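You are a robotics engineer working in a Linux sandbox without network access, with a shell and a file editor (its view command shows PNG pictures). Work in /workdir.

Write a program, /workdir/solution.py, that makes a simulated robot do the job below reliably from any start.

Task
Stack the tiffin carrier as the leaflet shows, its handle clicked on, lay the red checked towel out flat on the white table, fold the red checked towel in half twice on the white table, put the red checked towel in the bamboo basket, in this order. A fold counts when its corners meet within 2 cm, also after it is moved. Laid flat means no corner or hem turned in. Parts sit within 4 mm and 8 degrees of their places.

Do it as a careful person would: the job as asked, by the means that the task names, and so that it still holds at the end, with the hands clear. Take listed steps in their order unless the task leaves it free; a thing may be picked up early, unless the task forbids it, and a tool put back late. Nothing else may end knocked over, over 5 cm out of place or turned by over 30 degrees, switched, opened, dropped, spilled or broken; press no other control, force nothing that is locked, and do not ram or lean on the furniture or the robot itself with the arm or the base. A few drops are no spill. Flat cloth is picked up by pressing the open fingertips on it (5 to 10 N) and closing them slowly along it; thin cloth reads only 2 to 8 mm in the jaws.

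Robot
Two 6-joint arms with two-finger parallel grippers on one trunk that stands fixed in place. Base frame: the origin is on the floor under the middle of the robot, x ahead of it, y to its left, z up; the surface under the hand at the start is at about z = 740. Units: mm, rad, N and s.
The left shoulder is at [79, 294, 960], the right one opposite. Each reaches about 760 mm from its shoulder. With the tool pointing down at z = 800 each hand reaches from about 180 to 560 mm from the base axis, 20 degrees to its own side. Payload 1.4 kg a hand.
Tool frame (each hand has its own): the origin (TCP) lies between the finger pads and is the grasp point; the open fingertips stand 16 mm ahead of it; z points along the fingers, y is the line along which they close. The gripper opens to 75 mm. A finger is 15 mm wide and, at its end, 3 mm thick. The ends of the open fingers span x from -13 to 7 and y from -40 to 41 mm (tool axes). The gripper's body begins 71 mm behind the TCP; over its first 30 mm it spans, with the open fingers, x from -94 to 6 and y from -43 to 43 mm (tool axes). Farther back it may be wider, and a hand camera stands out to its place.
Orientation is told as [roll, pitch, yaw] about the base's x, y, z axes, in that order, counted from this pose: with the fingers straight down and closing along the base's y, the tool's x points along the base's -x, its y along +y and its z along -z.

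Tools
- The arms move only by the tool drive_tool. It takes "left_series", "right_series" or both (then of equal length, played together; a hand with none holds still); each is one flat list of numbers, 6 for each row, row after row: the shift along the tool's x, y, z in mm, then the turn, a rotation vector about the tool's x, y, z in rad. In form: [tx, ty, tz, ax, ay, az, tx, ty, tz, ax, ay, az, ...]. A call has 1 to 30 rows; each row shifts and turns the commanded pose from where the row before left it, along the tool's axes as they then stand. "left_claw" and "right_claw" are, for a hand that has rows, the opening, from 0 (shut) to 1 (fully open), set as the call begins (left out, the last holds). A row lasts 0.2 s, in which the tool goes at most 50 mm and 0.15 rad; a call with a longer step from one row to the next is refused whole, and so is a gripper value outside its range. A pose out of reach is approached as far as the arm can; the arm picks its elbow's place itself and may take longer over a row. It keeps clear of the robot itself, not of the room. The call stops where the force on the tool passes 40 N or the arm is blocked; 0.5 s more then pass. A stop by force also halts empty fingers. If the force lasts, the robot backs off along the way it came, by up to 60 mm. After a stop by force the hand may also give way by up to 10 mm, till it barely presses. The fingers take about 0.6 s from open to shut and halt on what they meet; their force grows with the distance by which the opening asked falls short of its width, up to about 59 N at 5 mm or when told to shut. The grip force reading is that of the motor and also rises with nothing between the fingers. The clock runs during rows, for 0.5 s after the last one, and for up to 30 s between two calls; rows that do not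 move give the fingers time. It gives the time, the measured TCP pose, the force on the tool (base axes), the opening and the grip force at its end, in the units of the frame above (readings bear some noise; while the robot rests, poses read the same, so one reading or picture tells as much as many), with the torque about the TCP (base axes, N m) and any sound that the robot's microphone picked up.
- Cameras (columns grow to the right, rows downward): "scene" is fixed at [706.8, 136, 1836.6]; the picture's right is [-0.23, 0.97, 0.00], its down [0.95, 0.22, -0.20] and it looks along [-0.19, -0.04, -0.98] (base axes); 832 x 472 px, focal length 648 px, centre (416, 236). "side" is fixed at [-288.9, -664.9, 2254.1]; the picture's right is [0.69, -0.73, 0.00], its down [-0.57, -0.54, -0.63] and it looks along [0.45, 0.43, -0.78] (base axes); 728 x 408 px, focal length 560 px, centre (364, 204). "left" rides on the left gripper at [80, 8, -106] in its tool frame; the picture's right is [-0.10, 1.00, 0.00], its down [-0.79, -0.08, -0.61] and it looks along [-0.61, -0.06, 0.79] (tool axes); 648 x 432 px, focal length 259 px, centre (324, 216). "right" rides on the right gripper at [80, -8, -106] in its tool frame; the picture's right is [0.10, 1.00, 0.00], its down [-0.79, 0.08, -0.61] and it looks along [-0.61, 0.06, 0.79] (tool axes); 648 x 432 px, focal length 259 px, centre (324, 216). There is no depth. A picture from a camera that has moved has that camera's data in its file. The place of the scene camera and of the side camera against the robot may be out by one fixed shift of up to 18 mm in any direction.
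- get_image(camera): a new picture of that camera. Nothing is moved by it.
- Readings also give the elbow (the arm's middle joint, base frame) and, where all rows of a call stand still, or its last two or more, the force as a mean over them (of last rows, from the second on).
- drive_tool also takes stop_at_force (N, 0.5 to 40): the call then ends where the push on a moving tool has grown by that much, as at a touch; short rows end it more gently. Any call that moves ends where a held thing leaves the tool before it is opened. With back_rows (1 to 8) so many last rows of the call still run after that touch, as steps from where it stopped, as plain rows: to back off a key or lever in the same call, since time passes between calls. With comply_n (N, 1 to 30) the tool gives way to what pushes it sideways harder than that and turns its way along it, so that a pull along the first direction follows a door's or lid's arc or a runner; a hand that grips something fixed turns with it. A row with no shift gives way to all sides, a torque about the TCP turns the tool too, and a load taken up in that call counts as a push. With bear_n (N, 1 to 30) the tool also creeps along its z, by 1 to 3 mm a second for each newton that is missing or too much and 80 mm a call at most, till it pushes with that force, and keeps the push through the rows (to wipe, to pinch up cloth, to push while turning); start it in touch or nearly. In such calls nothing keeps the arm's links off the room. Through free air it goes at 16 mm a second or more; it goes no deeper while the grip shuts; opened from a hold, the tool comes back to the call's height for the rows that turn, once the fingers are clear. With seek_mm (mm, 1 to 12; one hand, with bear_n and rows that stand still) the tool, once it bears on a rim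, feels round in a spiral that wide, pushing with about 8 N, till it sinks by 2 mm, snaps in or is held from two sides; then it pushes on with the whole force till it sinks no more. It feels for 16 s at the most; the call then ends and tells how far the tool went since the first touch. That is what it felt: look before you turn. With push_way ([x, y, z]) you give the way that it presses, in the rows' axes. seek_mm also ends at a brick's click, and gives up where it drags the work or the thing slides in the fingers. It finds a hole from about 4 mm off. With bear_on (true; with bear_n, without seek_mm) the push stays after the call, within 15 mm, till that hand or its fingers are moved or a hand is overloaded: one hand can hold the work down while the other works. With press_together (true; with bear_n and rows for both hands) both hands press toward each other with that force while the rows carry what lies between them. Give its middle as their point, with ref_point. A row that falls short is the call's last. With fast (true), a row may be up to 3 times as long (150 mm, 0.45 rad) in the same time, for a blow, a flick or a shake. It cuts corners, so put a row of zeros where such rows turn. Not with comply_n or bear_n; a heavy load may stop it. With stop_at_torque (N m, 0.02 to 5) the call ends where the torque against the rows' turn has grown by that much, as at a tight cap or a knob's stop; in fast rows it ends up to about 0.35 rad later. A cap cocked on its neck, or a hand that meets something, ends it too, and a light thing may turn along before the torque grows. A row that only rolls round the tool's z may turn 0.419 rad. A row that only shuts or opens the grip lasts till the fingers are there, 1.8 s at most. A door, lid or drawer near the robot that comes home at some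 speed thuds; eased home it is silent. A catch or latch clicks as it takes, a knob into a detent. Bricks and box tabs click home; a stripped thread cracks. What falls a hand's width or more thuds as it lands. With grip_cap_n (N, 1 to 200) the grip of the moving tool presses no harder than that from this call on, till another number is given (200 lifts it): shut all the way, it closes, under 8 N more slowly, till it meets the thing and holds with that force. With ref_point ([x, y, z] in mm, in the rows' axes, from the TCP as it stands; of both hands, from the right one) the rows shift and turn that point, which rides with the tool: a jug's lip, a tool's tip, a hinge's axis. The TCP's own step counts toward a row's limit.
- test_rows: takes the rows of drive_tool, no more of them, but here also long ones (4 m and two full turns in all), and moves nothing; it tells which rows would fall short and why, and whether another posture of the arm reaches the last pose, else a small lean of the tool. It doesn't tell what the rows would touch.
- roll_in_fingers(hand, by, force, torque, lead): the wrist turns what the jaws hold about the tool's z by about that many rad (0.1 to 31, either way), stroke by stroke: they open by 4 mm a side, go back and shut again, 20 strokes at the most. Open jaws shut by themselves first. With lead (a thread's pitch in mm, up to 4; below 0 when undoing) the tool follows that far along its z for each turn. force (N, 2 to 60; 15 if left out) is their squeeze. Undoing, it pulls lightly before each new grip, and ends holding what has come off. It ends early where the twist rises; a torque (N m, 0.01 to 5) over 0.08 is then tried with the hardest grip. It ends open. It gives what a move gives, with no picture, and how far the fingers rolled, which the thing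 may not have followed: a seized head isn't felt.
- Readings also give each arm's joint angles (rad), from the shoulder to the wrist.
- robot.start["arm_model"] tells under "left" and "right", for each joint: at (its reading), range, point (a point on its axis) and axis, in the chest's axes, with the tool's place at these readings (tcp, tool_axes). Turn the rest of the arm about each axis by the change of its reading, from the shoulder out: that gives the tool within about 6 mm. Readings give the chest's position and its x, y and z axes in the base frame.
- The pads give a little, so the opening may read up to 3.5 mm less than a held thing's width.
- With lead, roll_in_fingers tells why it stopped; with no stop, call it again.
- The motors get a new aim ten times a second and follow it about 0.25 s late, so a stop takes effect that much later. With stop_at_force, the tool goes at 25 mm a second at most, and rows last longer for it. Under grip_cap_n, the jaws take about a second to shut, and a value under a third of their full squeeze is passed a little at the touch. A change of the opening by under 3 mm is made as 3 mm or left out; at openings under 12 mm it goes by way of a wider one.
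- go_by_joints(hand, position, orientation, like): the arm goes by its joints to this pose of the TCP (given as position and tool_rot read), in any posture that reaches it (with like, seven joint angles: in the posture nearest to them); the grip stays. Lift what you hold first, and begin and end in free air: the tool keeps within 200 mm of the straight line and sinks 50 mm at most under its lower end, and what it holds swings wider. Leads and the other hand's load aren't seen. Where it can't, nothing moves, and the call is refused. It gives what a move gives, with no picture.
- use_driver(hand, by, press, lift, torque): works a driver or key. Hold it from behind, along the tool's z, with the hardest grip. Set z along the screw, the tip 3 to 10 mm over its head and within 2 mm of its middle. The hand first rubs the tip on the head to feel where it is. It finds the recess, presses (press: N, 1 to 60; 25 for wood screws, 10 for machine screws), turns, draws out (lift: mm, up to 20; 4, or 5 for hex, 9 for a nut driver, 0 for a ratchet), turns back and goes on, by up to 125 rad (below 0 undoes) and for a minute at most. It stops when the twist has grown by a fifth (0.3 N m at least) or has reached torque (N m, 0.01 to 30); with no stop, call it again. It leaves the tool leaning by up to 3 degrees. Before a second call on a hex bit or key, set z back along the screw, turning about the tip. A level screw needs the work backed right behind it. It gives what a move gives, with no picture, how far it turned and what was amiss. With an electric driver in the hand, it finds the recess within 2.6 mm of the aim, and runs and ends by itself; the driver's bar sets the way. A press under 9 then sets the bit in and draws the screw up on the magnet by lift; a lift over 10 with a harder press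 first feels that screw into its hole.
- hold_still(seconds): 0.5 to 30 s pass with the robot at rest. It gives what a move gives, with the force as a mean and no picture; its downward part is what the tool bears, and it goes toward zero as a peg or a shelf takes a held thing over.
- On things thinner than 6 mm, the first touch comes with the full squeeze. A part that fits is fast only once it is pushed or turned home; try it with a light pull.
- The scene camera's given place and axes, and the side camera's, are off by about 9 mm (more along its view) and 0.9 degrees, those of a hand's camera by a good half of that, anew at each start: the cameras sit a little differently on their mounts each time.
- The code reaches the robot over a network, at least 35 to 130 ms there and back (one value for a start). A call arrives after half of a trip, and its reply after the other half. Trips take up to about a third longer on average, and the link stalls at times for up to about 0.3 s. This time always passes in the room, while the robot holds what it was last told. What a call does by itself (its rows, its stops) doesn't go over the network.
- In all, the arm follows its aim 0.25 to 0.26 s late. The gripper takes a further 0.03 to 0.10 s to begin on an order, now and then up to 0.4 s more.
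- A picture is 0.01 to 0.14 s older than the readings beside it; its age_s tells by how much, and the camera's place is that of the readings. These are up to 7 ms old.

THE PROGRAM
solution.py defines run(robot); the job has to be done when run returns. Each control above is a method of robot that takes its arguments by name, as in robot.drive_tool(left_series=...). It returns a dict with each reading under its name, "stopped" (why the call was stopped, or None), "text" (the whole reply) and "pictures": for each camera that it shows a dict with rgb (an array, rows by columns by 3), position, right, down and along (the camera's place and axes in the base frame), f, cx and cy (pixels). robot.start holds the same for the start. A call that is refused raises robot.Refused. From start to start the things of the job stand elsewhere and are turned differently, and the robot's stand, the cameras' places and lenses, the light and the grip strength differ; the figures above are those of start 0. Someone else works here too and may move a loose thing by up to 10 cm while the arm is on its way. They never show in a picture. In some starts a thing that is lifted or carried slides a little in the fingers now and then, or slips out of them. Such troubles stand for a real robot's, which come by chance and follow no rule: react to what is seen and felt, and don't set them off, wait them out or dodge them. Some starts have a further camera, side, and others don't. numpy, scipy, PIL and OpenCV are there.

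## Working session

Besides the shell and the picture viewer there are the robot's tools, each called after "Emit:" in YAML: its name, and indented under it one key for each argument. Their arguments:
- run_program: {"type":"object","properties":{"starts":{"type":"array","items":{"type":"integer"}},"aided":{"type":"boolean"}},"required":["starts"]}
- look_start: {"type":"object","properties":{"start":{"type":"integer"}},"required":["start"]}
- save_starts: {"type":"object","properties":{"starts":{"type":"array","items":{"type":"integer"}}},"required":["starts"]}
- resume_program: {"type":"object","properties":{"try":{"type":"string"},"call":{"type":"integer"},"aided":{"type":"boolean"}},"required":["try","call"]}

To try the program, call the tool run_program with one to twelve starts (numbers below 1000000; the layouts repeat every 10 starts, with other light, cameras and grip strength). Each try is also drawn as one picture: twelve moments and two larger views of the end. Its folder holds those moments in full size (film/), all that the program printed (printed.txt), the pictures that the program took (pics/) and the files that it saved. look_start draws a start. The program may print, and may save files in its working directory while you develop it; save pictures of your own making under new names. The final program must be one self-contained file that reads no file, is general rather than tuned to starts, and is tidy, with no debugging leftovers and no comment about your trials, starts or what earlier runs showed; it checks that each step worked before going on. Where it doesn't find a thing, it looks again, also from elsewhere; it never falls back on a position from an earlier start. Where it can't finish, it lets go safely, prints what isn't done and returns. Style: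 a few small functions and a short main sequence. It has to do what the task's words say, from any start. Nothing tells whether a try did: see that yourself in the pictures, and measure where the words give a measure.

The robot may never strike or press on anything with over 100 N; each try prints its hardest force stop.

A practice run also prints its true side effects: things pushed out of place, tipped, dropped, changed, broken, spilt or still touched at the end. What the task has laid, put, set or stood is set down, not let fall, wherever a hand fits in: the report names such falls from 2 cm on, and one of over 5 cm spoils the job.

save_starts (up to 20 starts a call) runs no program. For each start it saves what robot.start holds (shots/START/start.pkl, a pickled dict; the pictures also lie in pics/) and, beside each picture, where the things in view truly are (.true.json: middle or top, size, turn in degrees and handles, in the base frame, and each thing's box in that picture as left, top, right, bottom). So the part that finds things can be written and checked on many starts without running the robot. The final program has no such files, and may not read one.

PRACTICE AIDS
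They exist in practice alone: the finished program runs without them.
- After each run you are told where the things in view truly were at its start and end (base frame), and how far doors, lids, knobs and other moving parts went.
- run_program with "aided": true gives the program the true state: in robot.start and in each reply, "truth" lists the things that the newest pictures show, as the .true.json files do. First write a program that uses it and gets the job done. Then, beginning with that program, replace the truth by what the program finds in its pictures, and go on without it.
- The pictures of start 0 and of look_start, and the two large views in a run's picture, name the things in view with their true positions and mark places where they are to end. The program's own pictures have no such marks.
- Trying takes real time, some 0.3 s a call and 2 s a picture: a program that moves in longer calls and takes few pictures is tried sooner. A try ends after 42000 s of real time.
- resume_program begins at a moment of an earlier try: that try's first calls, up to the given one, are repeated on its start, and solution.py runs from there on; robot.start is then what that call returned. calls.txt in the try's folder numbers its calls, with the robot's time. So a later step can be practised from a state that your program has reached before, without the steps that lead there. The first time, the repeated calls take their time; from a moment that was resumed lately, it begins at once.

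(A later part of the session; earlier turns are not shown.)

```bash
cd /workdir; cat src/70_cloth*; cat dev/x23.py dev/x24.py dev/x22.py dev/resume.py dev/debug.py dev/build.sh
```

```text
# ---------------------------------------------------------------- seeing the towel

CELL = 1.5      # the size of a cell in maps of the table

# A place on the towel's outline, the inward normals of the one or two hems there, and how surely it is a flat corner.
Spot = collections.namedtuple("Spot", "place normals quality")

# A rectangle with its axes (ahead, to the left), how far the outline strays from it, and the outline's
# corners: near left, near right, far left, far right.
Box = collections.namedtuple("Box", "middle axes sizes stray corners")


def heading(angle):
    return np.array([np.cos(angle), np.sin(angle)])


def left_of(vector):
    return vector @ np.array([[0, 1], [-1, 0]])


def redness(view):
    """How red each pixel is; wood and bamboo do not count."""
    red, green, blue = np.moveaxis(np.log(cv2.GaussianBlur(view.rgb, (0, 0), 0.9) + 0.05), -1, 0)
    return red - green - 1.5 * np.maximum(green - blue - 0.1, 0)


def table_map(views, layer, points):
    """A layer of several pictures laid out over the table, each cell from the nearest camera that sees it."""
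    weights = np.array([view.sees(points) / norm(points - view.eye, axis=-1) for view in views])
    values = np.array([view.sample(layer(view), points) for view in views])
    seen = weights.max(0) > 0
    return np.take_along_axis(values, weights.argmax(0)[None], 0)[0] * seen, seen


class Outline:
    """The towel's outline on the table as some views show it; its points run anticlockwise, 2 mm apart."""

    def __init__(self, views, height=2.0):
        self.origin = np.array([180.0, np.clip(views[0].eye[1], -100, 300) - 500])
        cells = grid(np.arange(0, 620, CELL), np.arange(0, 1000, CELL), TABLE + height) + np.r_[self.origin, 0]
        red, seen = table_map(views, redness, cells)
        self.red = cv2.morphologyEx(np.maximum(red, 0), cv2.MORPH_TOPHAT, disk(35))
        _, labels = cv2.connectedComponents((self.red > 0.05).astype(np.uint8))
        mask = np.isin(labels, labels[cv2.erode(self.red, disk(5)) > 0.14]).astype(np.uint8)
        contours = cv2.findContours(cv2.morphologyEx(mask, cv2.MORPH_CLOSE, disk(31)), cv2.RETR_EXTERNAL, cv2.CHAIN_APPROX_NONE)[0]
        if max(map(cv2.contourArea, contours), default=0) < 1000:
            raise Trouble("the towel is not in sight")
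        points = gaussian_filter1d(max(contours, key=cv2.contourArea)[:, 0, ::-1] * CELL + self.origin, 1, axis=0, mode="wrap")
        lengths = np.cumsum(norm(points - np.roll(points, 1, 0), axis=1))
        self.points = points[np.searchsorted(lengths, np.arange(0, lengths[-1], 2))]
        self.cut_off = self.at(cv2.erode(seen.astype(np.float32), disk(25)), self.points) < 0.5

    def at(self, layer, places):
        return map_coordinates(layer, np.moveaxis((places - self.origin) / CELL, -1, 0), order=1)

    def stretch(self, first, last):
        return self.points[np.arange(first, last) % len(self.points)]

    def corner(self, index):
        """The corner that the outline makes at a point. A true one is square, has a red hem on both legs, and checks in line with them."""
        legs = self.stretch(index - 22, index - 2), self.stretch(index + 3, index + 23)
        normals = np.array([left_of(unit(leg[10:].mean(0) - leg[:10].mean(0))) for leg in legs])
        inward = bearing(normals.sum(0))
        square = np.array([heading(inward - np.pi / 4), heading(inward + np.pi / 4)])
        if abs(normals[0] @ normals[1]) > 0.4:
            return Spot(self.points[index], square, 0.0)
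        place = np.linalg.solve(normals, [leg.mean(0) @ normal + 1 for leg, normal in zip(legs, normals)])
        hem = min(np.percentile(np.max([self.at(self.red, leg + d * normal) for d in (0, 1.5, 3)], 0), 15) for leg, normal in zip(legs, normals))
        checks = np.sqrt(self.at(self.red, place + grid(np.arange(4, 46, 2), np.arange(4, 46, 2), 0)[..., :2] @ inv(normals).T) + 0.1)
        stray = checks - checks.mean(0) - checks.mean(1)[:, None] + checks.mean()
        return Spot(place, square, min(hem / 0.05, 1) * max(1 - 2 * stray.var() / checks.var(), 0.05))

    def corners(self):
        """All sharp places of the outline, the best first."""
        before, after = (unit(np.roll(self.points, by, 0) - self.points) for by in (18, -18))
        sharpness = np.where((left_of(after) * before).sum(1) > 0, (before * after).sum(1), -1)
        peaks = (sharpness == maximum_filter1d(sharpness, 31, mode="wrap")) & (sharpness > -0.6) & ~self.cut_off
        return sorted(map(self.corner, np.flatnonzero(peaks)), key=lambda spot: -spot.quality)

    def index(self, place):
        return norm(self.points - place, axis=1).argmin()

    def box(self):
        """The rectangle that the outline runs along."""
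        ways = bearing((np.roll(self.points, -8, 0) - np.roll(self.points, 8, 0)).T)
        yaw = np.angle(np.exp(4j * ways).sum()) / 4
        axes = np.array([heading(yaw), left_of(heading(yaw))])
        local, sides = self.points @ axes.T, np.round((ways - yaw) / (np.pi / 2)) % 4
        low, high = np.array([[np.median(local[sides == side, axis]) for axis, side in enumerate(pair)] for pair in ((3, 0), (1, 2))])
        middle, sizes = (low + high) / 2, high - low
        corners = [self.corner((local @ way).argmax()) for way in ((-1, 1), (-1, -1), (1, 1), (1, -1))]
        return Box(middle @ axes, axes, sizes, abs((abs(local - middle) - sizes / 2).max(1)).max(), corners)


def look_at(scene, arm, place, distance=340):
    """A view from above that has a place in the middle of what the fingers leave free."""
    sight = shift(-arm.mount[:3, 3] - distance * np.array([-0.27, 0, 0.96]))
    poses = [arm.leaning(np.r_[place, TABLE], lean) @ sight for lean in np.arange(-0.25, 0.9, 0.05)]
    travel(arm, next(filter(arm.comfortable, poses), poses[-1]), scene.around(arm), claw=0)
    return arm.look()


def see_towel(scene, arm, place, looks=6, distance=340, height=2.0):
    """Look down at a place, and then wherever the towel goes on beyond what has been seen."""
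    views = []
    for _ in range(looks):
        views.append(look_at(scene, arm, place, distance))
        outline = Outline(views, height)
        unseen = outline.points[outline.cut_off]
        if not len(unseen):
            break
        place = unseen[norm(unseen - unseen.mean(0), axis=1).argmin()]
    note('towel' if distance > 300 else 'close', ','.join(str(view.n) for view in views), *[(spot.place, spot.quality) for spot in outline.corners()])
    return outline


# ---------------------------------------------------------------- handling cloth

PINCH = 46.0        # how far apart the fingertips are put on the cloth


def fingertips(arm):
    return apply(arm.pose, TIP)[:2]


def touching(place, height, yaw, lean):
    """The pose with both fingertips at a height over the table, closing across the direction `yaw`."""
    return standing(place, yaw, TABLE + height) @ turn("y", -lean) @ DOWN @ shift(-TIP)


def pinching(scene, arm, spot, ridge=None, width=PINCH):
    """The best pose with both open fingertips on the cloth at a spot, or None. The camera looks along the ridge that they will raise."""
    away, obstacles = bearing(spot.place - arm.base[:2]), scene.obstacles()
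    wanted = wrapped(bearing(left_of(spot.normals.sum(0))) + arm.side, np.pi) - arm.side if ridge is None else bearing(ridge)
    options = itertools.product(np.arange(-2.4, 2.41, 0.1), np.arange(0, 0.81, 0.08))
    for off, lean in sorted(options, key=lambda option: abs(option[0]) + option[1] / 3):
        across = left_of(heading(wanted + off))
        place = spot.place + ((width - 6) / 4 + width / 2 * np.maximum(abs(spot.normals @ across), 0.3)) @ spot.normals
        pose = touching(place, 3, wanted + off, lean)
        if (abs(wanted + off - away) < 2 and scene.depth(place) > width / 2 * abs(across[0]) + 4
                and arm.comfortable(pose) and arm.clearance(pose, obstacles) > 12):
            return pose
    return None


def look_closer(scene, arm, spot):
    """The spot as the hand's own camera sees it from nearby."""
    outline = see_towel(scene, arm, spot.place + 15 * spot.normals.sum(0), looks=1, distance=240)
    for corner in outline.corners():
        if len(spot.normals) == 2 and corner.quality > 0.4 and norm(corner.place - spot.place) < 40:
            return corner
    place = outline.points[outline.index(spot.place - 20 * spot.normals.sum(0) * (len(spot.normals) - 1))]
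    if norm(place - spot.place) > 45:
        raise Trouble("the towel is not where it was")
    return Spot(place, spot.normals, 0.0)


def gather(scene, arm, pose, width, force=7.5, firm_side=0):
    """Press the open fingertips on the cloth just under a pose and close them along it.

    With `firm_side`, the finger on that side of the tool stays where it is and the other one comes to it.
    """
    travel(arm, arm.eased(raised(pose, 47)), scene.around(arm), claw=width)
    arm.move(raised(pose, 11), pace=20, within=4)
    arm.move(pose, pace=5, within=2)
    step = arm.winding(arm.angles, force / 4)
    arm.rig.play({arm: [step] * 4})
    arm.look()  # DEBUG
    scene.holding.append(arm)
    for opening in np.linspace(width, 0, 5 if firm_side else 2)[1:]:
        if firm_side:
            arm.rig.play({arm: [np.array([0, firm_side * width / 8, 0, 0, 0, 0])]})
        arm.grip(opening, 1)
    arm.rig.play({arm: [-step] * 4})
    note('gather', arm.name, pose, width, arm.opening, arm.look().n)


def pinch(scene, arm, spot, ridge=None):
    """Take hold of the towel at a spot of its outline."""
    for width in PINCH + np.array([0, 5, 11, 18]):
        spot = look_closer(scene, arm, spot)
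        pose = pinching(scene, arm, spot, ridge, width)
        if pose is None:
            raise Trouble(f"the towel is out of the {arm.name} hand's reach")
        gather(scene, arm, pose, width)
        if arm.opening > 0.6:
            return
        let_lie(scene, [arm])
    raise Trouble("the fingers do not catch the towel")


def carrying(arm, place, height, yaw=0.0):
    """A pose with the fingertips at a height over a place."""
    return arm.easy(np.r_[place, TABLE + height], np.clip(yaw - bearing(place - arm.base[:2]), -1.8, 1.8)) @ shift(-TIP)


def lifted(scene, height):
    return {arm: carrying(arm, fingertips(arm), height, arm.angles[[0, 5]].sum()) for arm in scene.holding}


def span(scene):
    return norm(np.subtract(*map(fingertips, scene.rig.arms)))


def abreast(scene, apart, yaw, depth, height, slant=0.0):
    """Both hands side by side at a depth on the table; the left one stays back by the part `slant` of that depth."""
    back = slant * max(depth, 0)
    across = np.sqrt(apart ** 2 - back ** 2)
    aside = min(across / 2, 140)
    places = scene.spot(depth - back, aside), scene.spot(depth, aside - across)
    return {arm: carrying(arm, place, height, -arm.side * (yaw if apart > 275 else 0.5)) for arm, place in zip(scene.rig.arms, places)}


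def carry(scene, stations, pace=25.0, still=0):
    """Lead the hands that hold the towel, in step, through stations that each give a pose for every hand."""
    paths = {arm: [arm.pose] for arm in stations[0]}
    for station in stations:
        count = max(len(arm.line(paths[arm][-1], pose, pace)) for arm, pose in station.items())
        for arm, pose in station.items():
            paths[arm] += map(arm.eased, arm.line(paths[arm][-1], pose, pace, count))
    for arm, path in paths.items():
        if not is_free(arm, path[1:], scene.obstacles(), 2):
            raise Trouble(f"the {arm.name} hand finds no free way")
    scene.rig.drive({arm: path[1:] for arm, path in paths.items()}, still=still)
    if any(arm.opening < 0.4 for arm in scene.holding):
        raise Trouble("the towel has slipped out")
    if any(norm((arm.pose - path[-1])[:3, 3]) > 45 for arm, path in paths.items()):
        raise Trouble("a hand has not got to its place")


def lay_over_edge(scene, station, hang, depth, height):
    """Lower the hanging towel before the table's near edge and draw it onto the table; the edge combs it straight.

    `station` gives the hands' poses for a depth on the table and a height.
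    """
    before = max(-30 - hang / 12, 190 - scene.edge[0, 3])
    carry(scene, [station(before, hang)], still=2)
    way = (before, hang / 2), (0.2 * depth, 0.3 * hang), (depth - 55, height + 14), (depth, height)
    carry(scene, [station(*place) for place in way], pace=12 + hang / 40)


def let_lie(scene, arms):
    """Open the hands and lift them well clear of the cloth."""
    scene.rig.drive({arm: [] for arm in arms}, 20, 1)
    scene.holding = [arm for arm in scene.holding if arm not in arms]
    paths = {arm: [arm.pose] for arm in arms}
    for arm, path in paths.items():
        for _ in range(2):
            path += arm.line(path[-1], arm.eased(raised(path[-1], 55 * (path[-1][2, 3] < TABLE + 150))), count=3)
    scene.rig.drive({arm: path[1:] for arm, path in paths.items()})


def drag(scene, starts, ends):
    """Press the shut fingers of both hands on the cloth and slide it along the table."""
    def station(places, height):
        return {arm: carrying(arm, place, height, -1.3 * arm.side) for arm, place in zip(scene.rig.arms, places)}

    for arm in scene.rig.arms:
        travel(arm, station(starts, 50)[arm], scene.around(arm), claw=0)
        arm.move(station(starts, 8)[arm], pace=15, within=3)
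    carry(scene, [station(starts, -7), station(ends, -7), station(ends, 60)], pace=10)
def raise_ridge(scene, arm, strip):
    import os
    def at(ahead, height):
        return touching(strip.middle + ahead * strip.axes[0], height, bearing(strip.axes[0]), 0.25)
    def step(here, up, opening, there, down):
        arm.move(at(here, up), pace=10); arm.look()
        arm.grip(opening, 1)
        arm.move(at(there, down), pace=10, within=3); arm.look()
        arm.grip(0, 1)
        note('walk', arm.opening, arm.look().n)
    k = os.getcwd().split('start')[-1]; variant = globals().get('VARIANT') or 'ABCABD'[int(k) % 6 if k.isdigit() else 0]
    note('VARIANT', variant)
    end = strip.sizes[0] / 2 - 16
    gather(scene, arm, at(end, 5), 54, 9.5)
    if variant == 'A':
        step(end, 45, 72, 3, 14)
    if variant == 'B':
        step(end, 60, 40, end / 2, 36); step(end / 2, 50, 40, 3, 30)
    if variant == 'C':
        P = np.linspace(end, 3, 4)
        for a, b in zip(P, P[1:]): step(a, 32, 30, b, 14)
    if variant == 'D':
        step(end, 75, 50, 8, 28)
_loops = [0]
_ft = hem_ends
def hem_ends(scene, outline):
    _loops[0] += 1
    if _loops[0] > 8: raise RuntimeError('loop budget')
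    return _ft(scene, outline)
def run(robot):
    scene = Scene(Rig(robot))
    survey(scene)
    persist(scene, [stack_carrier], survey, tries=6)
    keep_state(scene)
    persist(scene, [lay_flat], lambda scene: None, tries=4)
    persist(scene, [fold_once, fold_again, put_in_basket], lambda scene: None, tries=1)
    for arm in scene.rig.arms: park(arm)
CALL = 640
def tc(scene, tag):
    snap(scene); c = np.array(scene.rig.robot.truth['red checked towel']['own_corners']); note('TC', tag, c, cdist(c, c).max())
def run(robot):
    scene = resumed(robot); left, right = arms = scene.rig.arms; arm = right
    strip = scene.towel
    def at(ahead, height):
        return touching(strip.middle + ahead * strip.axes[0], height, bearing(strip.axes[0]), 0.25)
    tc(scene, 'start')
    left.run(left.sweep(left.pose, left.easy((330, 190, TABLE + 250), spin=-1.2, roll=0.0)), claw=0); left.look()
    gather(scene, arm, at(strip.sizes[0] / 2 - 16, 5), 72, 9.5); tc(scene, 'pinched'); left.look()
    for h in (60, 120, 190, 260):
        carry(scene, [lifted(scene, h)], still=1); arm.look(); left.look(); tc(scene, h)
    park(left)
    st = lambda depth, height: {right: carrying(right, scene.spot(depth, 30), height, np.pi / 2)}
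    carry(scene, [st(-50, 250)], still=2); tc(scene, 'turned')
    carry(scene, [st(*p) for p in ((-50, 120), (45, 70), (180, 26), (240, 12))], pace=18); arm.look(); tc(scene, 'laid')
    let_lie(scene, [right]); tc(scene, 'free')
    see_towel(scene, right, scene.spot(130, 30), looks=1, height=8)
def resumed(robot):
    import glob, pickle
    import os; S = [pickle.load(open(f, 'rb')) for f in glob.glob('/workdir/runs/*_%s/state*.pkl' % os.getcwd().split('_')[-1])]
    S = min(S, key=lambda s: norm(np.subtract(s['pos'], robot.start['left_position'])) + norm(np.subtract(s.get('rpos', robot.start['right_position']), robot.start['right_position'])) + 0.01 * ('rpos' not in s))
    robot.start['pictures'] = {h: dict(position=[0, 0, 0]) for h in ('left', 'right')}
    scene = Scene(Rig(robot))
    for arm, f, m in zip(scene.rig.arms, S['faults'], S['mounts']): arm.faults, arm.mount = f, m
    scene.frame, scene.edge = S['frame'], S['edge']
    scene.mounted, scene.loose = scene.loose, []
    for part in scene.mounted: part.pose = raised(scene.frame, part.seat)
    robot.truth = {**S['truth'], **robot.truth}; robot.n = globals().get('CALL', S['n'])
    if S.get('box'): scene.towel = Box(*S['box'][:4], [Spot(*s) for s in S['box'][4]])
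    scene.gauge = scene.frame[:2, 3] - S['truth']['tiffin frame']['centre'][:2] if S['truth'] else 0
    note('resumed', S['n'], scene.frame, scene.edge, scene.gauge)
    return scene
def snap(scene, cams=('scene',)):
    r = scene.rig.robot
    for c in cams:
        p = r.get_image(camera=c)['pictures'][c]['rgb']; cv2.imwrite('s%03d_%s.png' % (r.n, c), np.asarray(p)[..., ::-1]); note('snap', r.n)
def true_corners(scene):
    return np.array(scene.rig.robot.truth['red checked towel']['own_corners'])[:, :2] + scene.gauge
def tip(pose): return apply(pose, TIP)


# ==== development only ====
import pickle as _pk, time as _time, traceback as _tb, os as _os, re as _re
np.set_printoptions(precision=1, suppress=True, linewidth=200)
def _fmt(x):
    if isinstance(x, np.ndarray) and x.shape == (4, 4):
        R = x[:3, :3] if x[2, 2] > 0 else x[:3, :3] @ DOWN[:3, :3]
        return '<%.1f %.1f %.1f | y%.1f p%.1f r%.1f>' % (*x[:3, 3], *Rotation.from_matrix(R).as_euler('ZYX', degrees=True))
    if isinstance(x, (float, np.floating)): return '%.2f' % x
    if isinstance(x, np.ndarray): return str(np.round(x, 1).tolist()).replace(' ', '')
    if isinstance(x, (list, tuple)): return '(' + ' '.join(map(_fmt, x)) + ')'
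    return str(x)
def note(*a):
    with open('log.txt', 'a') as f: print(*map(_fmt, a), file=f)
class _Spy:
    def __init__(s, robot):
        s.r = robot; s.start = robot.start; s.Refused = robot.Refused; s.n = 0; s.seen = {}; s.truth = {}; s.tell(robot.start)
    def tell(s, r):
        for t in r.get('truth', []):
            s.truth[t['name']] = t
            if not _re.search('tier|tiffin|towel|basket', t['name']): continue
            d = (t.get('centre'), t.get('yaw'), t.get('tilt')) if 'own_corners' not in t else (np.array(t['own_corners']).astype(int).tolist(), t['lies_open'], t['top_z'])
            if d[0] and s.seen.get(t['name']) != d: s.seen[t['name']] = d; note('      TRUE', t['name'], str(d).replace('.0', '').replace(' ', ''))
    def get_image(s, **k):
        r = s.r.get_image(**k); s.n += 1; s.last = r; s.tell(r); return r
    def drive_tool(s, **k):
        r = s.r.drive_tool(**k); s.n += 1
        for h in ('left', 'right'):
            if h + '_series' in k:
                _rig.readings = r; a = getattr(_rig, h); a.follow()
                note('   .', s.n, h[0], 't%.0f' % r['clock'], 'n%d' % (len(k[h + '_series']) // 6), a.pose @ shift(TIP), 'F', np.array(r[h + '_contact_force']), 'op', r[h + '_opening'], *[f'{a}={b}' for a, b in k.items() if 'series' not in a and 'claw' not in a])
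        extra = {a: b for a, b in r.items() if b and not _re.match(r'(left|right)_|chest|clock|text|pictures|truth|stops so far|.*joints allow', a)}
        if extra: note('   !!', s.n, str(extra)[:330])
        s.tell(r); return r
    def __getattr__(s, a):
        s.n += 1; return getattr(s.r, a)
_init = Rig.__init__
def _init2(self, robot):
    global _rig
    _rig = self; _init(self, robot)
Rig.__init__ = _init2
_look = Arm.look
def _look2(self):
    v = _look(self); r = self.rig.robot; v.n = r.n; _os.makedirs('v', exist_ok=True)
    P = dict(r.last['pictures'][self.name]); P['rgb'] = cv2.imencode('.png', P['rgb'])[1]
    _pk.dump((self.name, P, self.opening, self.play, self.faults, dict(r.truth, mount=self.mount)), open('v/%03d.pkl' % r.n, 'wb')); note('   look', r.n, self.name); return v
Arm.look = _look2
_cal = calibrate
def calibrate(arms, *a):
    t = _time.time(); _cal(arms, *a)
    for arm in arms: note('   cal', arm.name, np.degrees(arm.faults[:6]), arm.faults[10:13], arm.faults[16:19], '%.1fs' % (_time.time() - t), ''.join(str(len(d)) for v, d in a[0] if v.arm is arm))
_run = run
def run(robot):
    t = _time.time()
    try: _run(_Spy(robot))
    except Exception: note(_tb.format_exc()); print(_tb.format_exc()[-200:])
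    note('real', _time.time() - t)
def keep_state(scene):
    r = scene.rig.robot; note('STATE', r.n)
    _pk.dump(dict(faults=[a.faults for a in scene.rig.arms], mounts=[a.mount for a in scene.rig.arms], frame=scene.frame, edge=scene.edge, n=r.n, truth=r.truth, pos=scene.rig.readings['left_position'], rpos=scene.rig.readings['right_position'], box=None if scene.towel is None else (*scene.towel[:4], [tuple(s) for s in scene.towel.corners])), open('state%d.pkl' % r.n, 'wb'))
#!/bin/bash
# build.sh [extra dev files placed before debug.py]
cd /workdir; cat src/*.py "$@" dev/debug.py > solution.py; python3 -m py_compile solution.py; rm -rf __pycache__
```

```bash
cd /workdir; wc -l src/*; cat src/20_* src/30_* | head -420
```

```text
   91 src/10_geometry.py
  107 src/20_model.py
  248 src/30_view.py
  183 src/40_arm.py
  306 src/50_parts.py
  390 src/60_tiffin.py
  261 src/70_cloth.py
  307 src/80_towel.py
   71 src/90_main.py
 1964 total
# ---------------------------------------------------------------- the arms' build

UPPER_ARM, FOREARM, FOREARM_BEND = 264.0, 252.24, 0.2402
JOINT_LOW = np.array([-2.58, -1.53, 0.40, -1.535, -1.535, -2.059])
JOINT_HIGH = np.array([2.58, 2.059, 3.054, 1.535, 1.535, 2.059])
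TIP = np.array([5.0, 0.0, 16.0])            # the fingertips, in the tool frame

# What separates the true pose from the reading: six joint offsets, the sag of joints 2 to 5 (rad per
# N m), and the misplacements of camera and shoulder. Typical values, and how far they may be off.
FAULTS = np.r_[np.zeros(6), 0.0007, 0.0007, 0.008, 0.005, np.zeros(6), 0, 0, 0, 0, -0.019, 0]
FAULT_SPREAD = np.r_[0.008, 0.008, 0.008, 0.04, 0.04, 0.04, 0.0002, 0.0002, 0.002, 0.002,
                     4, 3.5, 8, 0.008, 0.008, 0.008, 10, 4, 7, 0.005, 0.005, 0.003]
PLAY = np.array([0.0014, 0.0002, 0, 0, 0.0004, 0.0005])
STIFFNESS = np.array([80, 80, 80, 10, 10, 10])      # N m per rad


class Linkage:
    """The kinematics of one arm, with its faults as far as they are known."""

    def __init__(self, name):
        self.name = name
        self.side = 1 if name == "left" else -1
        self.base = np.array([60.0, 300.0 * self.side, 960.0])
        self.mount = shift(79.7, 7.4 * self.side, -106.2) @ turn("z", np.pi / 2 + 0.098 * self.side) @ turn("x", -0.6585)
        self.faults = FAULTS.copy()
        self.held, self.hold = None, np.eye(4)      # the part in the hand, and the tool's pose in its axes

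    def links(self, q):
        """The frames after each joint, and last the tool's."""
        first = shift(self.base) @ turn("z", q[0])
        second = first @ shift(20, 0, 0) @ turn("y", q[1])
        third = second @ shift(0, 0, UPPER_ARM) @ turn("y", q[2] - FOREARM_BEND)
        fourth = third @ shift(0, 0, FOREARM) @ turn("y", q[3] + FOREARM_BEND - np.pi)
        fifth = fourth @ shift(0, 0, -74) @ turn("x", q[4])
        sixth = fifth @ turn("z", q[5])
        return np.array([first, second, third, fourth, fifth, sixth, sixth @ DOWN @ shift(44, 0, 166.3)])

    def joints(self, pose):
        """The joint angles for a tool pose; an elbow angle below its range means out of reach."""
        wrist = apply(pose, [-44, 0, -166.3]) - self.base
        swing = bearing(wrist)
        m = turn("z", -swing) @ pose @ DOWN
        pitch, roll, spin = np.arctan2(m[0, 2], m[2, 2]), -np.arcsin(np.clip(m[1, 2], -1, 1)), np.arctan2(m[1, 0], m[1, 1])
        out, up = norm(wrist[:2]) + 74 * np.sin(pitch) - 20, wrist[2] + 74 * np.cos(pitch)
        bend = np.arccos(np.clip((out ** 2 + up ** 2 - UPPER_ARM ** 2 - FOREARM ** 2) / (2 * UPPER_ARM * FOREARM), -1, 1))
        shoulder = np.arctan2(out, up) - np.arctan2(FOREARM * np.sin(bend), UPPER_ARM + FOREARM * np.cos(bend))
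        elbow = bend + FOREARM_BEND
        return np.array([swing, shoulder, elbow, np.pi + pitch - shoulder - elbow, roll, spin])

    def weight_torques(self, q):
        frames = self.links(q)
        at = frames[:, :3, 3]
        centres = np.array([*(at[1:4] + at[2:5]) / 2, at[4] - 60 * frames[4, :3, 2], (frames[6] @ inv(self.hold))[:3, 3]])
        weights = np.outer([12.8, 10.8, 7.8, 7.8, self.held.weight if self.held else 0], -UP)
        axes = [frames[0, :3, 1]] * 3 + [frames[3, :3, 0]]
        return np.array([np.cross(centres[j:] - at[j + 1], weights[j:]).sum(0) @ axes[j] for j in range(4)]) / 1000

    def winding(self, q, force):
        """The step of the command by which the fingertips push straight down with this force, and do not slide."""
        frames = self.links(q)
        levers = np.cross(frames[range(6), :3, [2, 1, 1, 1, 0, 2]], apply(frames[6], TIP) - frames[:6, :3, 3])[:, 2] / 1000
        return step_between(frames[6], self.links(q - force * levers / STIFFNESS)[6])

    @staticmethod
    def joint_errors(torques, faults):
        loaded_play = np.array([0, 0, 0.002, 0.003]) * np.tanh(torques / 0.05)
        return faults[:6] + np.r_[0, faults[6:10] * torques + loaded_play, 0]

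    def shoulder_error(self, faults):
        return shift(self.base) @ step_pose(faults[16:]) @ shift(-self.base)

    def true_pose(self, q, torques, faults):
        return self.shoulder_error(faults) @ self.links(q + self.joint_errors(torques, faults))[-1]

    def motor_angles(self, pose):
        """What the motors must read for the tool to be truly at this pose."""
        q = self.joints(inv(self.shoulder_error(self.faults)) @ pose)
        return q - self.joint_errors(self.weight_torques(q), self.faults)

    def leeway(self, pose):
        """How far the joints stay from their ends at this pose; below 0 it is out of reach."""
        q = self.joints(inv(self.shoulder_error(self.faults)) @ pose) - self.faults[:6]
        return min((q - JOINT_LOW).min(), (JOINT_HIGH - q).min())

    def comfortable(self, pose):
        return self.leeway(pose) > 0.1 and self.joints(pose)[2] > 0.72

    def leaning(self, point, lean=0.0, spin=0.0, roll=0.0):
        """The tool at a point, its fingers leaning away from the shoulder."""
        away = bearing(np.asarray(point) - self.base)
        return shift(point) @ turn("z", away) @ turn("y", -lean) @ turn("x", roll) @ turn("z", spin) @ DOWN

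    def easy(self, point, spin=0.0, roll=0.0, least=0.0):
        """The most upright pose at a point that the arm reaches in comfort."""
        for lean in np.arange(least, 1.5, 0.05):
            pose = self.leaning(point, lean, spin, roll)
            if self.comfortable(pose):
                return pose
        raise Trouble(f"a place is out of the {self.name} hand's reach")

    def eased(self, pose):
        """A pose, tipped away from the shoulder by the little that may be needed to reach it."""
        pivot = shift(pose[:3, 3]) @ turn("z", bearing(pose[:3, 3] - self.base))
        tipped = (pivot @ turn("y", -lean) @ inv(pivot) @ pose for lean in np.arange(0, 0.25, 0.04))
        return next((option for option in tipped if self.leeway(option) > 0.08), pose)


# ---------------------------------------------------------------- pictures

class View:
    """A picture from a hand's camera, placed by the arm's present calibration."""

    def __init__(self, arm, picture, opening, play):
        self.arm, self.opening, self.tiers = arm, opening, {}
        self.focal, self.middle = picture["f"], np.array([picture["cx"], picture["cy"]]) - 0.5
        read = shift(picture["position"])
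        read[:3, :3] = np.c_[picture["right"], picture["down"], picture["along"]]
        self.angles = arm.joints(read @ inv(arm.mount)) + play
        self.torques = arm.weight_torques(self.angles + arm.faults[:6])
        self.place(arm.faults)
        self.rgb = np.asarray(picture["rgb"], np.float32)
        self.clear = self.beside_gripper()
        self.rgb = self.rgb / self.table_colour()
        self.shade = np.log(self.rgb[..., :2].mean(2) + 0.06)
        soft = cv2.GaussianBlur(self.shade, (0, 0), 0.7)
        self.slope = np.dstack([cv2.Sobel(soft, -1, 1, 0), cv2.Sobel(soft, -1, 0, 1)]) / 8 * self.clear[..., None]

    def place(self, faults):
        self.tool = self.arm.true_pose(self.angles, self.torques, faults)
        self.camera = self.tool @ self.arm.mount @ step_pose(faults[10:16])
        self.eye = self.camera[:3, 3]

    def bare(self):
        """A light copy, without the picture."""
        view = copy.copy(self)
        view.rgb = view.clear = view.shade = view.slope = None
        return view

    def pixels(self, points):
        local = (points - self.eye) @ self.camera[:3, :3]
        return self.middle + self.focal * local[..., :2] / np.maximum(local[..., 2:], 1.0)

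    def rays(self, pixels):
        slopes = (np.asarray(pixels, float) - self.middle) / self.focal
        return slopes @ self.camera[:3, :2].T + self.camera[:3, 2]

    def on_level(self, pixels, z):
        rays = self.rays(pixels)
        return self.eye + rays * (z - self.eye[2]) / np.minimum(rays[..., 2:], -1e-3)

    def sample(self, layer, points):
        """A layer of the picture at points in space; 0 where they are out of view."""
        where = np.clip(self.pixels(points), -9, 9999).astype(np.float32)
        count = where.size // 2
        values = cv2.remap(layer, np.resize(where, (count // 256 + 1, 256, 2)), None, cv2.INTER_LINEAR)
        return values.reshape(-1, *layer.shape[2:])[:count].reshape(where.shape[:-1] + layer.shape[2:])

    def sees(self, points):
        return self.sample(self.clear, points) > 0.99

    def beside_gripper(self):
        """1 where the gripper does not cover the picture."""
        finger = np.array([[7, 0, 16], [7, 2, 16], [-13, 0, 2], [-13, 3, 2], [8, 16, -38],
                           [10, 0, -62], [10, 23, -62], [-60, 0, -72], [-60, 23, -72]])
        finger = finger + [0, self.opening / 2, 0]
        rack = list(itertools.product((8, -90), (-23, 23), (-59, -150)))
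        rail = list(itertools.product((0, -90), (-48, 48), (-66, -150)))
        covered = np.zeros(self.rgb.shape[:2], np.uint8)
        for part in (finger, finger * [1, -1, 1], rack, rail):
            cv2.fillConvexPoly(covered, cv2.convexHull(self.pixels(apply(self.tool, part)).astype(np.int32)), 1)
        return 1 - cv2.dilate(covered, disk(9)).astype(np.float32)

    def blank(self, points):
        """Disregard the part of the picture that a held thing with these outer points covers."""
        cv2.fillConvexPoly(self.clear, cv2.convexHull(self.pixels(points).astype(np.int32)), 0)
        self.slope *= self.clear[..., None]

    def table_colour(self):
        points = grid(np.arange(340, 720, 6), np.arange(-600, 700, 6), TABLE)
        colours = self.sample(self.rgb, points)[self.sees(points)]
        if len(colours) < 200:
            colours = self.rgb[self.clear > 0][::20]
        colours = colours[colours.sum(1) >= np.percentile(colours.sum(1), 30)] + 1
        tints = np.log(colours[:, [0, 2]] / colours[:, [1]])
        tint = np.median(tints, 0)
        for width in (0.1, 0.05, 0.03):
            weights = np.exp(-((tints - tint) ** 2).sum(1) / (2 * width ** 2)) + 1e-9
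            tint = weights @ tints / weights.sum()
        return (weights @ colours / weights.sum()).astype(np.float32)

    def blobs(self, weights):
        """The outlines, where the gripper does not hide them, of the patches whose weighted colour exceeds 1."""
        mask = (cv2.GaussianBlur(self.rgb @ np.float32(weights), (0, 0), 0.7) > 1) & (self.clear > 0)
        free = cv2.erode(self.clear, disk(5), borderValue=0) > 0
        contours = cv2.findContours(mask.astype(np.uint8), cv2.RETR_EXTERNAL, cv2.CHAIN_APPROX_NONE)[0]
        outlines = [c[:, 0][free[c[:, 0, 1], c[:, 0, 0]]] for c in contours if len(c) > 30]
        return [outline.astype(float) for outline in outlines if len(outline) > 30]

    def edge_strength(self, points, tangents):
        """From 0 to 1, how clearly an edge runs along each tangent."""
        along = unit(self.pixels(points + tangents) - self.pixels(points))
        slope = self.sample(self.slope, points)
        across = abs(slope[..., 0] * along[..., 1] - slope[..., 1] * along[..., 0])
        excess = np.maximum(across - 1.5 * abs((slope * along).sum(-1)), 0)
        return excess / (excess + 0.04)


def fingertip_pixels(views):
    """Where the open fingertips stand in the picture: the peaks of what is dark in every view."""
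    view = views[0]
    shade = np.percentile([v.rgb.mean(2) for v in views], 70, axis=0)
    found = []
    for side in (-1, 1):
        tip = np.array([5.2, side * (view.opening / 2 + 2), 16])
        column, row = view.pixels(apply(view.tool, tip)).astype(int) - 30
        patch = shade[row:row + 90, column:column + 61]
        dark = patch < (np.percentile(patch, 8) + np.median(patch[:30])) / 2
        _, labels, stats, _ = cv2.connectedComponentsWithStats(dark.astype(np.uint8))
        rows, columns = np.nonzero(labels == 1 + stats[1:, cv2.CC_STAT_AREA].argmax())
        if rows.min() > 0:
            found.append((tip, np.array([column + columns[rows < rows.min() + 3].mean(), row + rows.min() - 0.5])))
    return found


# ---------------------------------------------------------------- tier rims, and calibration by them

RIM_RADIUS, RIM_BEAD, RIM_HEIGHT = 53.0, 1.15, 49.5
TIERS = ("rice tier", "rendang tier", "green bean tier")


def rim_edge(view, rim, radii, count):
    """For each spoke and radius, how much a dark blue bead seems to end there."""
    spokes = circle(count)[:, None]
    inner, outer = (rim[..., None, None, :3, 3] + ((radii + d)[:, None] * spokes) @ rim[..., None, :3, :3].swapaxes(-1, -2)
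                    for d in (-2.0, 2.0))
    colour = view.sample(view.rgb, inner)
    blue = (colour[..., 2] - colour[..., :2].max(-1)) / (colour.mean(-1) + 0.1)
    rise = view.sample(view.shade, outer) - view.sample(view.shade, inner)
    return np.clip(rise / 0.5, 0, 1) * np.clip(0.4 + 6 * blue, 0, 1) * view.sees(inner) * view.sees(outer)


def trace_rim(view, rim, slack=6.0):
    """Pixels on the outer edge of a rim that lies near the given pose."""
    radii, spokes = np.arange(40, 70, 0.25), circle(90)
    edge = cv2.GaussianBlur(rim_edge(view, rim, radii, 90).astype(np.float32), (9, 1), 0)
    x, y = spokes[:, :2].T
    waves = np.c_[np.ones(90), x, y, x * x - y * y, 2 * x * y]
    fit = np.full(90, RIM_RADIUS + RIM_BEAD)
    for width in (slack, 3.0, 2.0):
        best = (edge * np.exp(-0.5 * ((radii - fit[:, None]) / width) ** 2)).argmax(1)
        good = edge[np.arange(90), best] > 0.25
        if good.sum() < 20:
            return np.zeros((0, 2))
        fit = waves @ least_squares(lambda w: np.r_[(waves @ w - radii[best])[good], w[3:] / 2],
                                    [fit.mean(), 0, 0, 0, 0], loss="cauchy").x
    light = np.exp(view.sample(view.shade, apply(rim, spokes[:, None] * radii[:, None])))
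    slope = np.maximum(np.gradient(light, axis=1), 0) ** 2 * (abs(radii - fit[:, None]) < 2.5) + 1e-12
    exact = slope @ radii / slope.sum(1)
    good &= abs(radii[best] - fit) < 1.5
    return view.pixels(apply(rim, spokes * exact[:, None]))[good]


def rim_misfit(view, pixels, centre, normal=UP):
    """By how many pixels the sight lines miss grazing the bead of a rim."""
    rays = unit(view.rays(pixels))
    distance = (centre - view.eye) @ normal / (rays @ normal)
    spokes = unit(view.eye + distance[:, None] * rays - centre)
    outward = unit(np.cross(rays, np.cross(normal, spokes)))
    return (((view.eye - centre - RIM_RADIUS * spokes) * outward).sum(1) - RIM_BEAD) * view.focal / distance


def rim_centre(view, pixels, z):
    """The centre of the level rim through these pixels."""
    points = view.on_level(pixels, z)
    centre = np.r_[np.linalg.lstsq(np.c_[2 * points[:, :2], np.ones(len(points))], (points[:, :2] ** 2).sum(1), rcond=None)[0][:2], z]
    misfit = rim_misfit(view, pixels, centre)
    change = np.array([rim_misfit(view, pixels, centre + d) - misfit for d in np.eye(3)[:2]]).T
    return centre - np.r_[np.linalg.lstsq(change, misfit, rcond=None)[0], 0]


def filling(view, centre):
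    """Which tier has its rim here, by the colour of the food; None if it is no tier."""
    points = centre + (circle(24)[:, None] * np.arange(6, 34, 3)[:, None]).reshape(-1, 3) - 10 * UP
    colours = view.sample(view.rgb, points)[view.sees(points)]
    if len(colours) < 60:
        return None
    red, green, blue = np.median(colours, 0)
    if red > 1.25 * green and red < 0.85:
        return "rendang tier"
    if green > 1.6 * blue and green > 1.05 * red:
        return "green bean tier"
    if green > 0.55 and max(red, green, blue) < 1.12 * min(red, green, blue):
        return "rice tier"
    return None


def find_tiers(view):
    """The tiers that stand on the table in this view, each with the pixels of its rim."""
    points = grid(np.arange(200, 760, 2.0), np.arange(-320, 560, 2.0), TABLE + RIM_HEIGHT)
    colour, shade = view.sample(view.rgb, points), view.sample(view.shade, points)
    seen = cv2.erode(view.sees(points).astype(np.uint8), disk(5))
    blue = (colour[..., 2] - colour[..., :2].max(-1)) / (colour.mean(-1) + 0.1)
    bead = np.clip((cv2.dilate(shade, disk(5)) - shade) / 0.5, 0, 1) * np.clip(8 * blue, 0, 1) * seen
    bead = cv2.dilate(bead.astype(np.float32), disk(3))
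    reach = 2 * np.hypot(*np.mgrid[-30:31, -30:31])
    rings = [(abs(reach - radius) < 1).astype(np.float32) for radius in range(47, 58, 2)]
    votes = np.max([cv2.filter2D(bead, -1, ring / ring.sum()) for ring in rings], 0)
    found = {}
    for _ in range(5):
        _, best, _, (column, row) = cv2.minMaxLoc(votes)
        cv2.circle(votes, (column, row), 35, 0, -1)
        name = filling(view, points[row, column])
        if best > 0.25 and name and name not in found:
            pixels = trace_rim(view, shift(points[row, column]))
            if len(pixels) >= 40:
                found[name] = pixels
    return found


def calibrate(arms, sightings, fingertips):
    """Fit the arms' faults so that each rim has its true size and one place in all pictures.

    A sighting is a view with, for each rim in it, a name, its height and its pixels.
    """
    def misfits(values):
        faults = dict(zip(arms, FAULTS + FAULT_SPREAD * values.reshape(len(arms), -1)))
        result, centres = [values], {}
        for view, rims in sightings:
            view.place(faults.get(view.arm, view.arm.faults))
            for name, height, pixels in rims:
                centre = rim_centre(view, pixels, height)
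                result.append(softened(rim_misfit(view, pixels, centre)[:, None], 0.6) * 0.7)
                centres.setdefault(name, []).append(centre[:2])
        for places in centres.values():
            gaps = np.array([a - b for a, b in itertools.combinations(places, 2)]).reshape(-1, 2)
            result.append(softened(gaps, tolerance) * 2 / np.sqrt(len(places)))
        for view, tips in fingertips:
            view.place(faults.get(view.arm, view.arm.faults))
            result += [softened(np.array([view.pixels(apply(view.tool, tip)) - pixel]), 3.0) for tip, pixel in tips]
        return np.concatenate(result)

    values = np.concatenate([(arm.faults - FAULTS) / FAULT_SPREAD for arm in arms])
    for tolerance in (2.0,) if values.any() else (20.0, 2.0):
        values = least_squares(misfits, values, ftol=1e-3, max_nfev=12).x
    for arm, scaled in zip(arms, values.reshape(len(arms), -1)):
        arm.faults = FAULTS + FAULT_SPREAD * scaled
    misfits(values)


def softened(vectors, scale):
    """Residuals shortened so that outliers count for little."""
    size = norm(vectors, axis=1, keepdims=True) / scale + 1e-6
    return (vectors * np.sqrt(np.log1p(size ** 2)) / size).ravel()
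```

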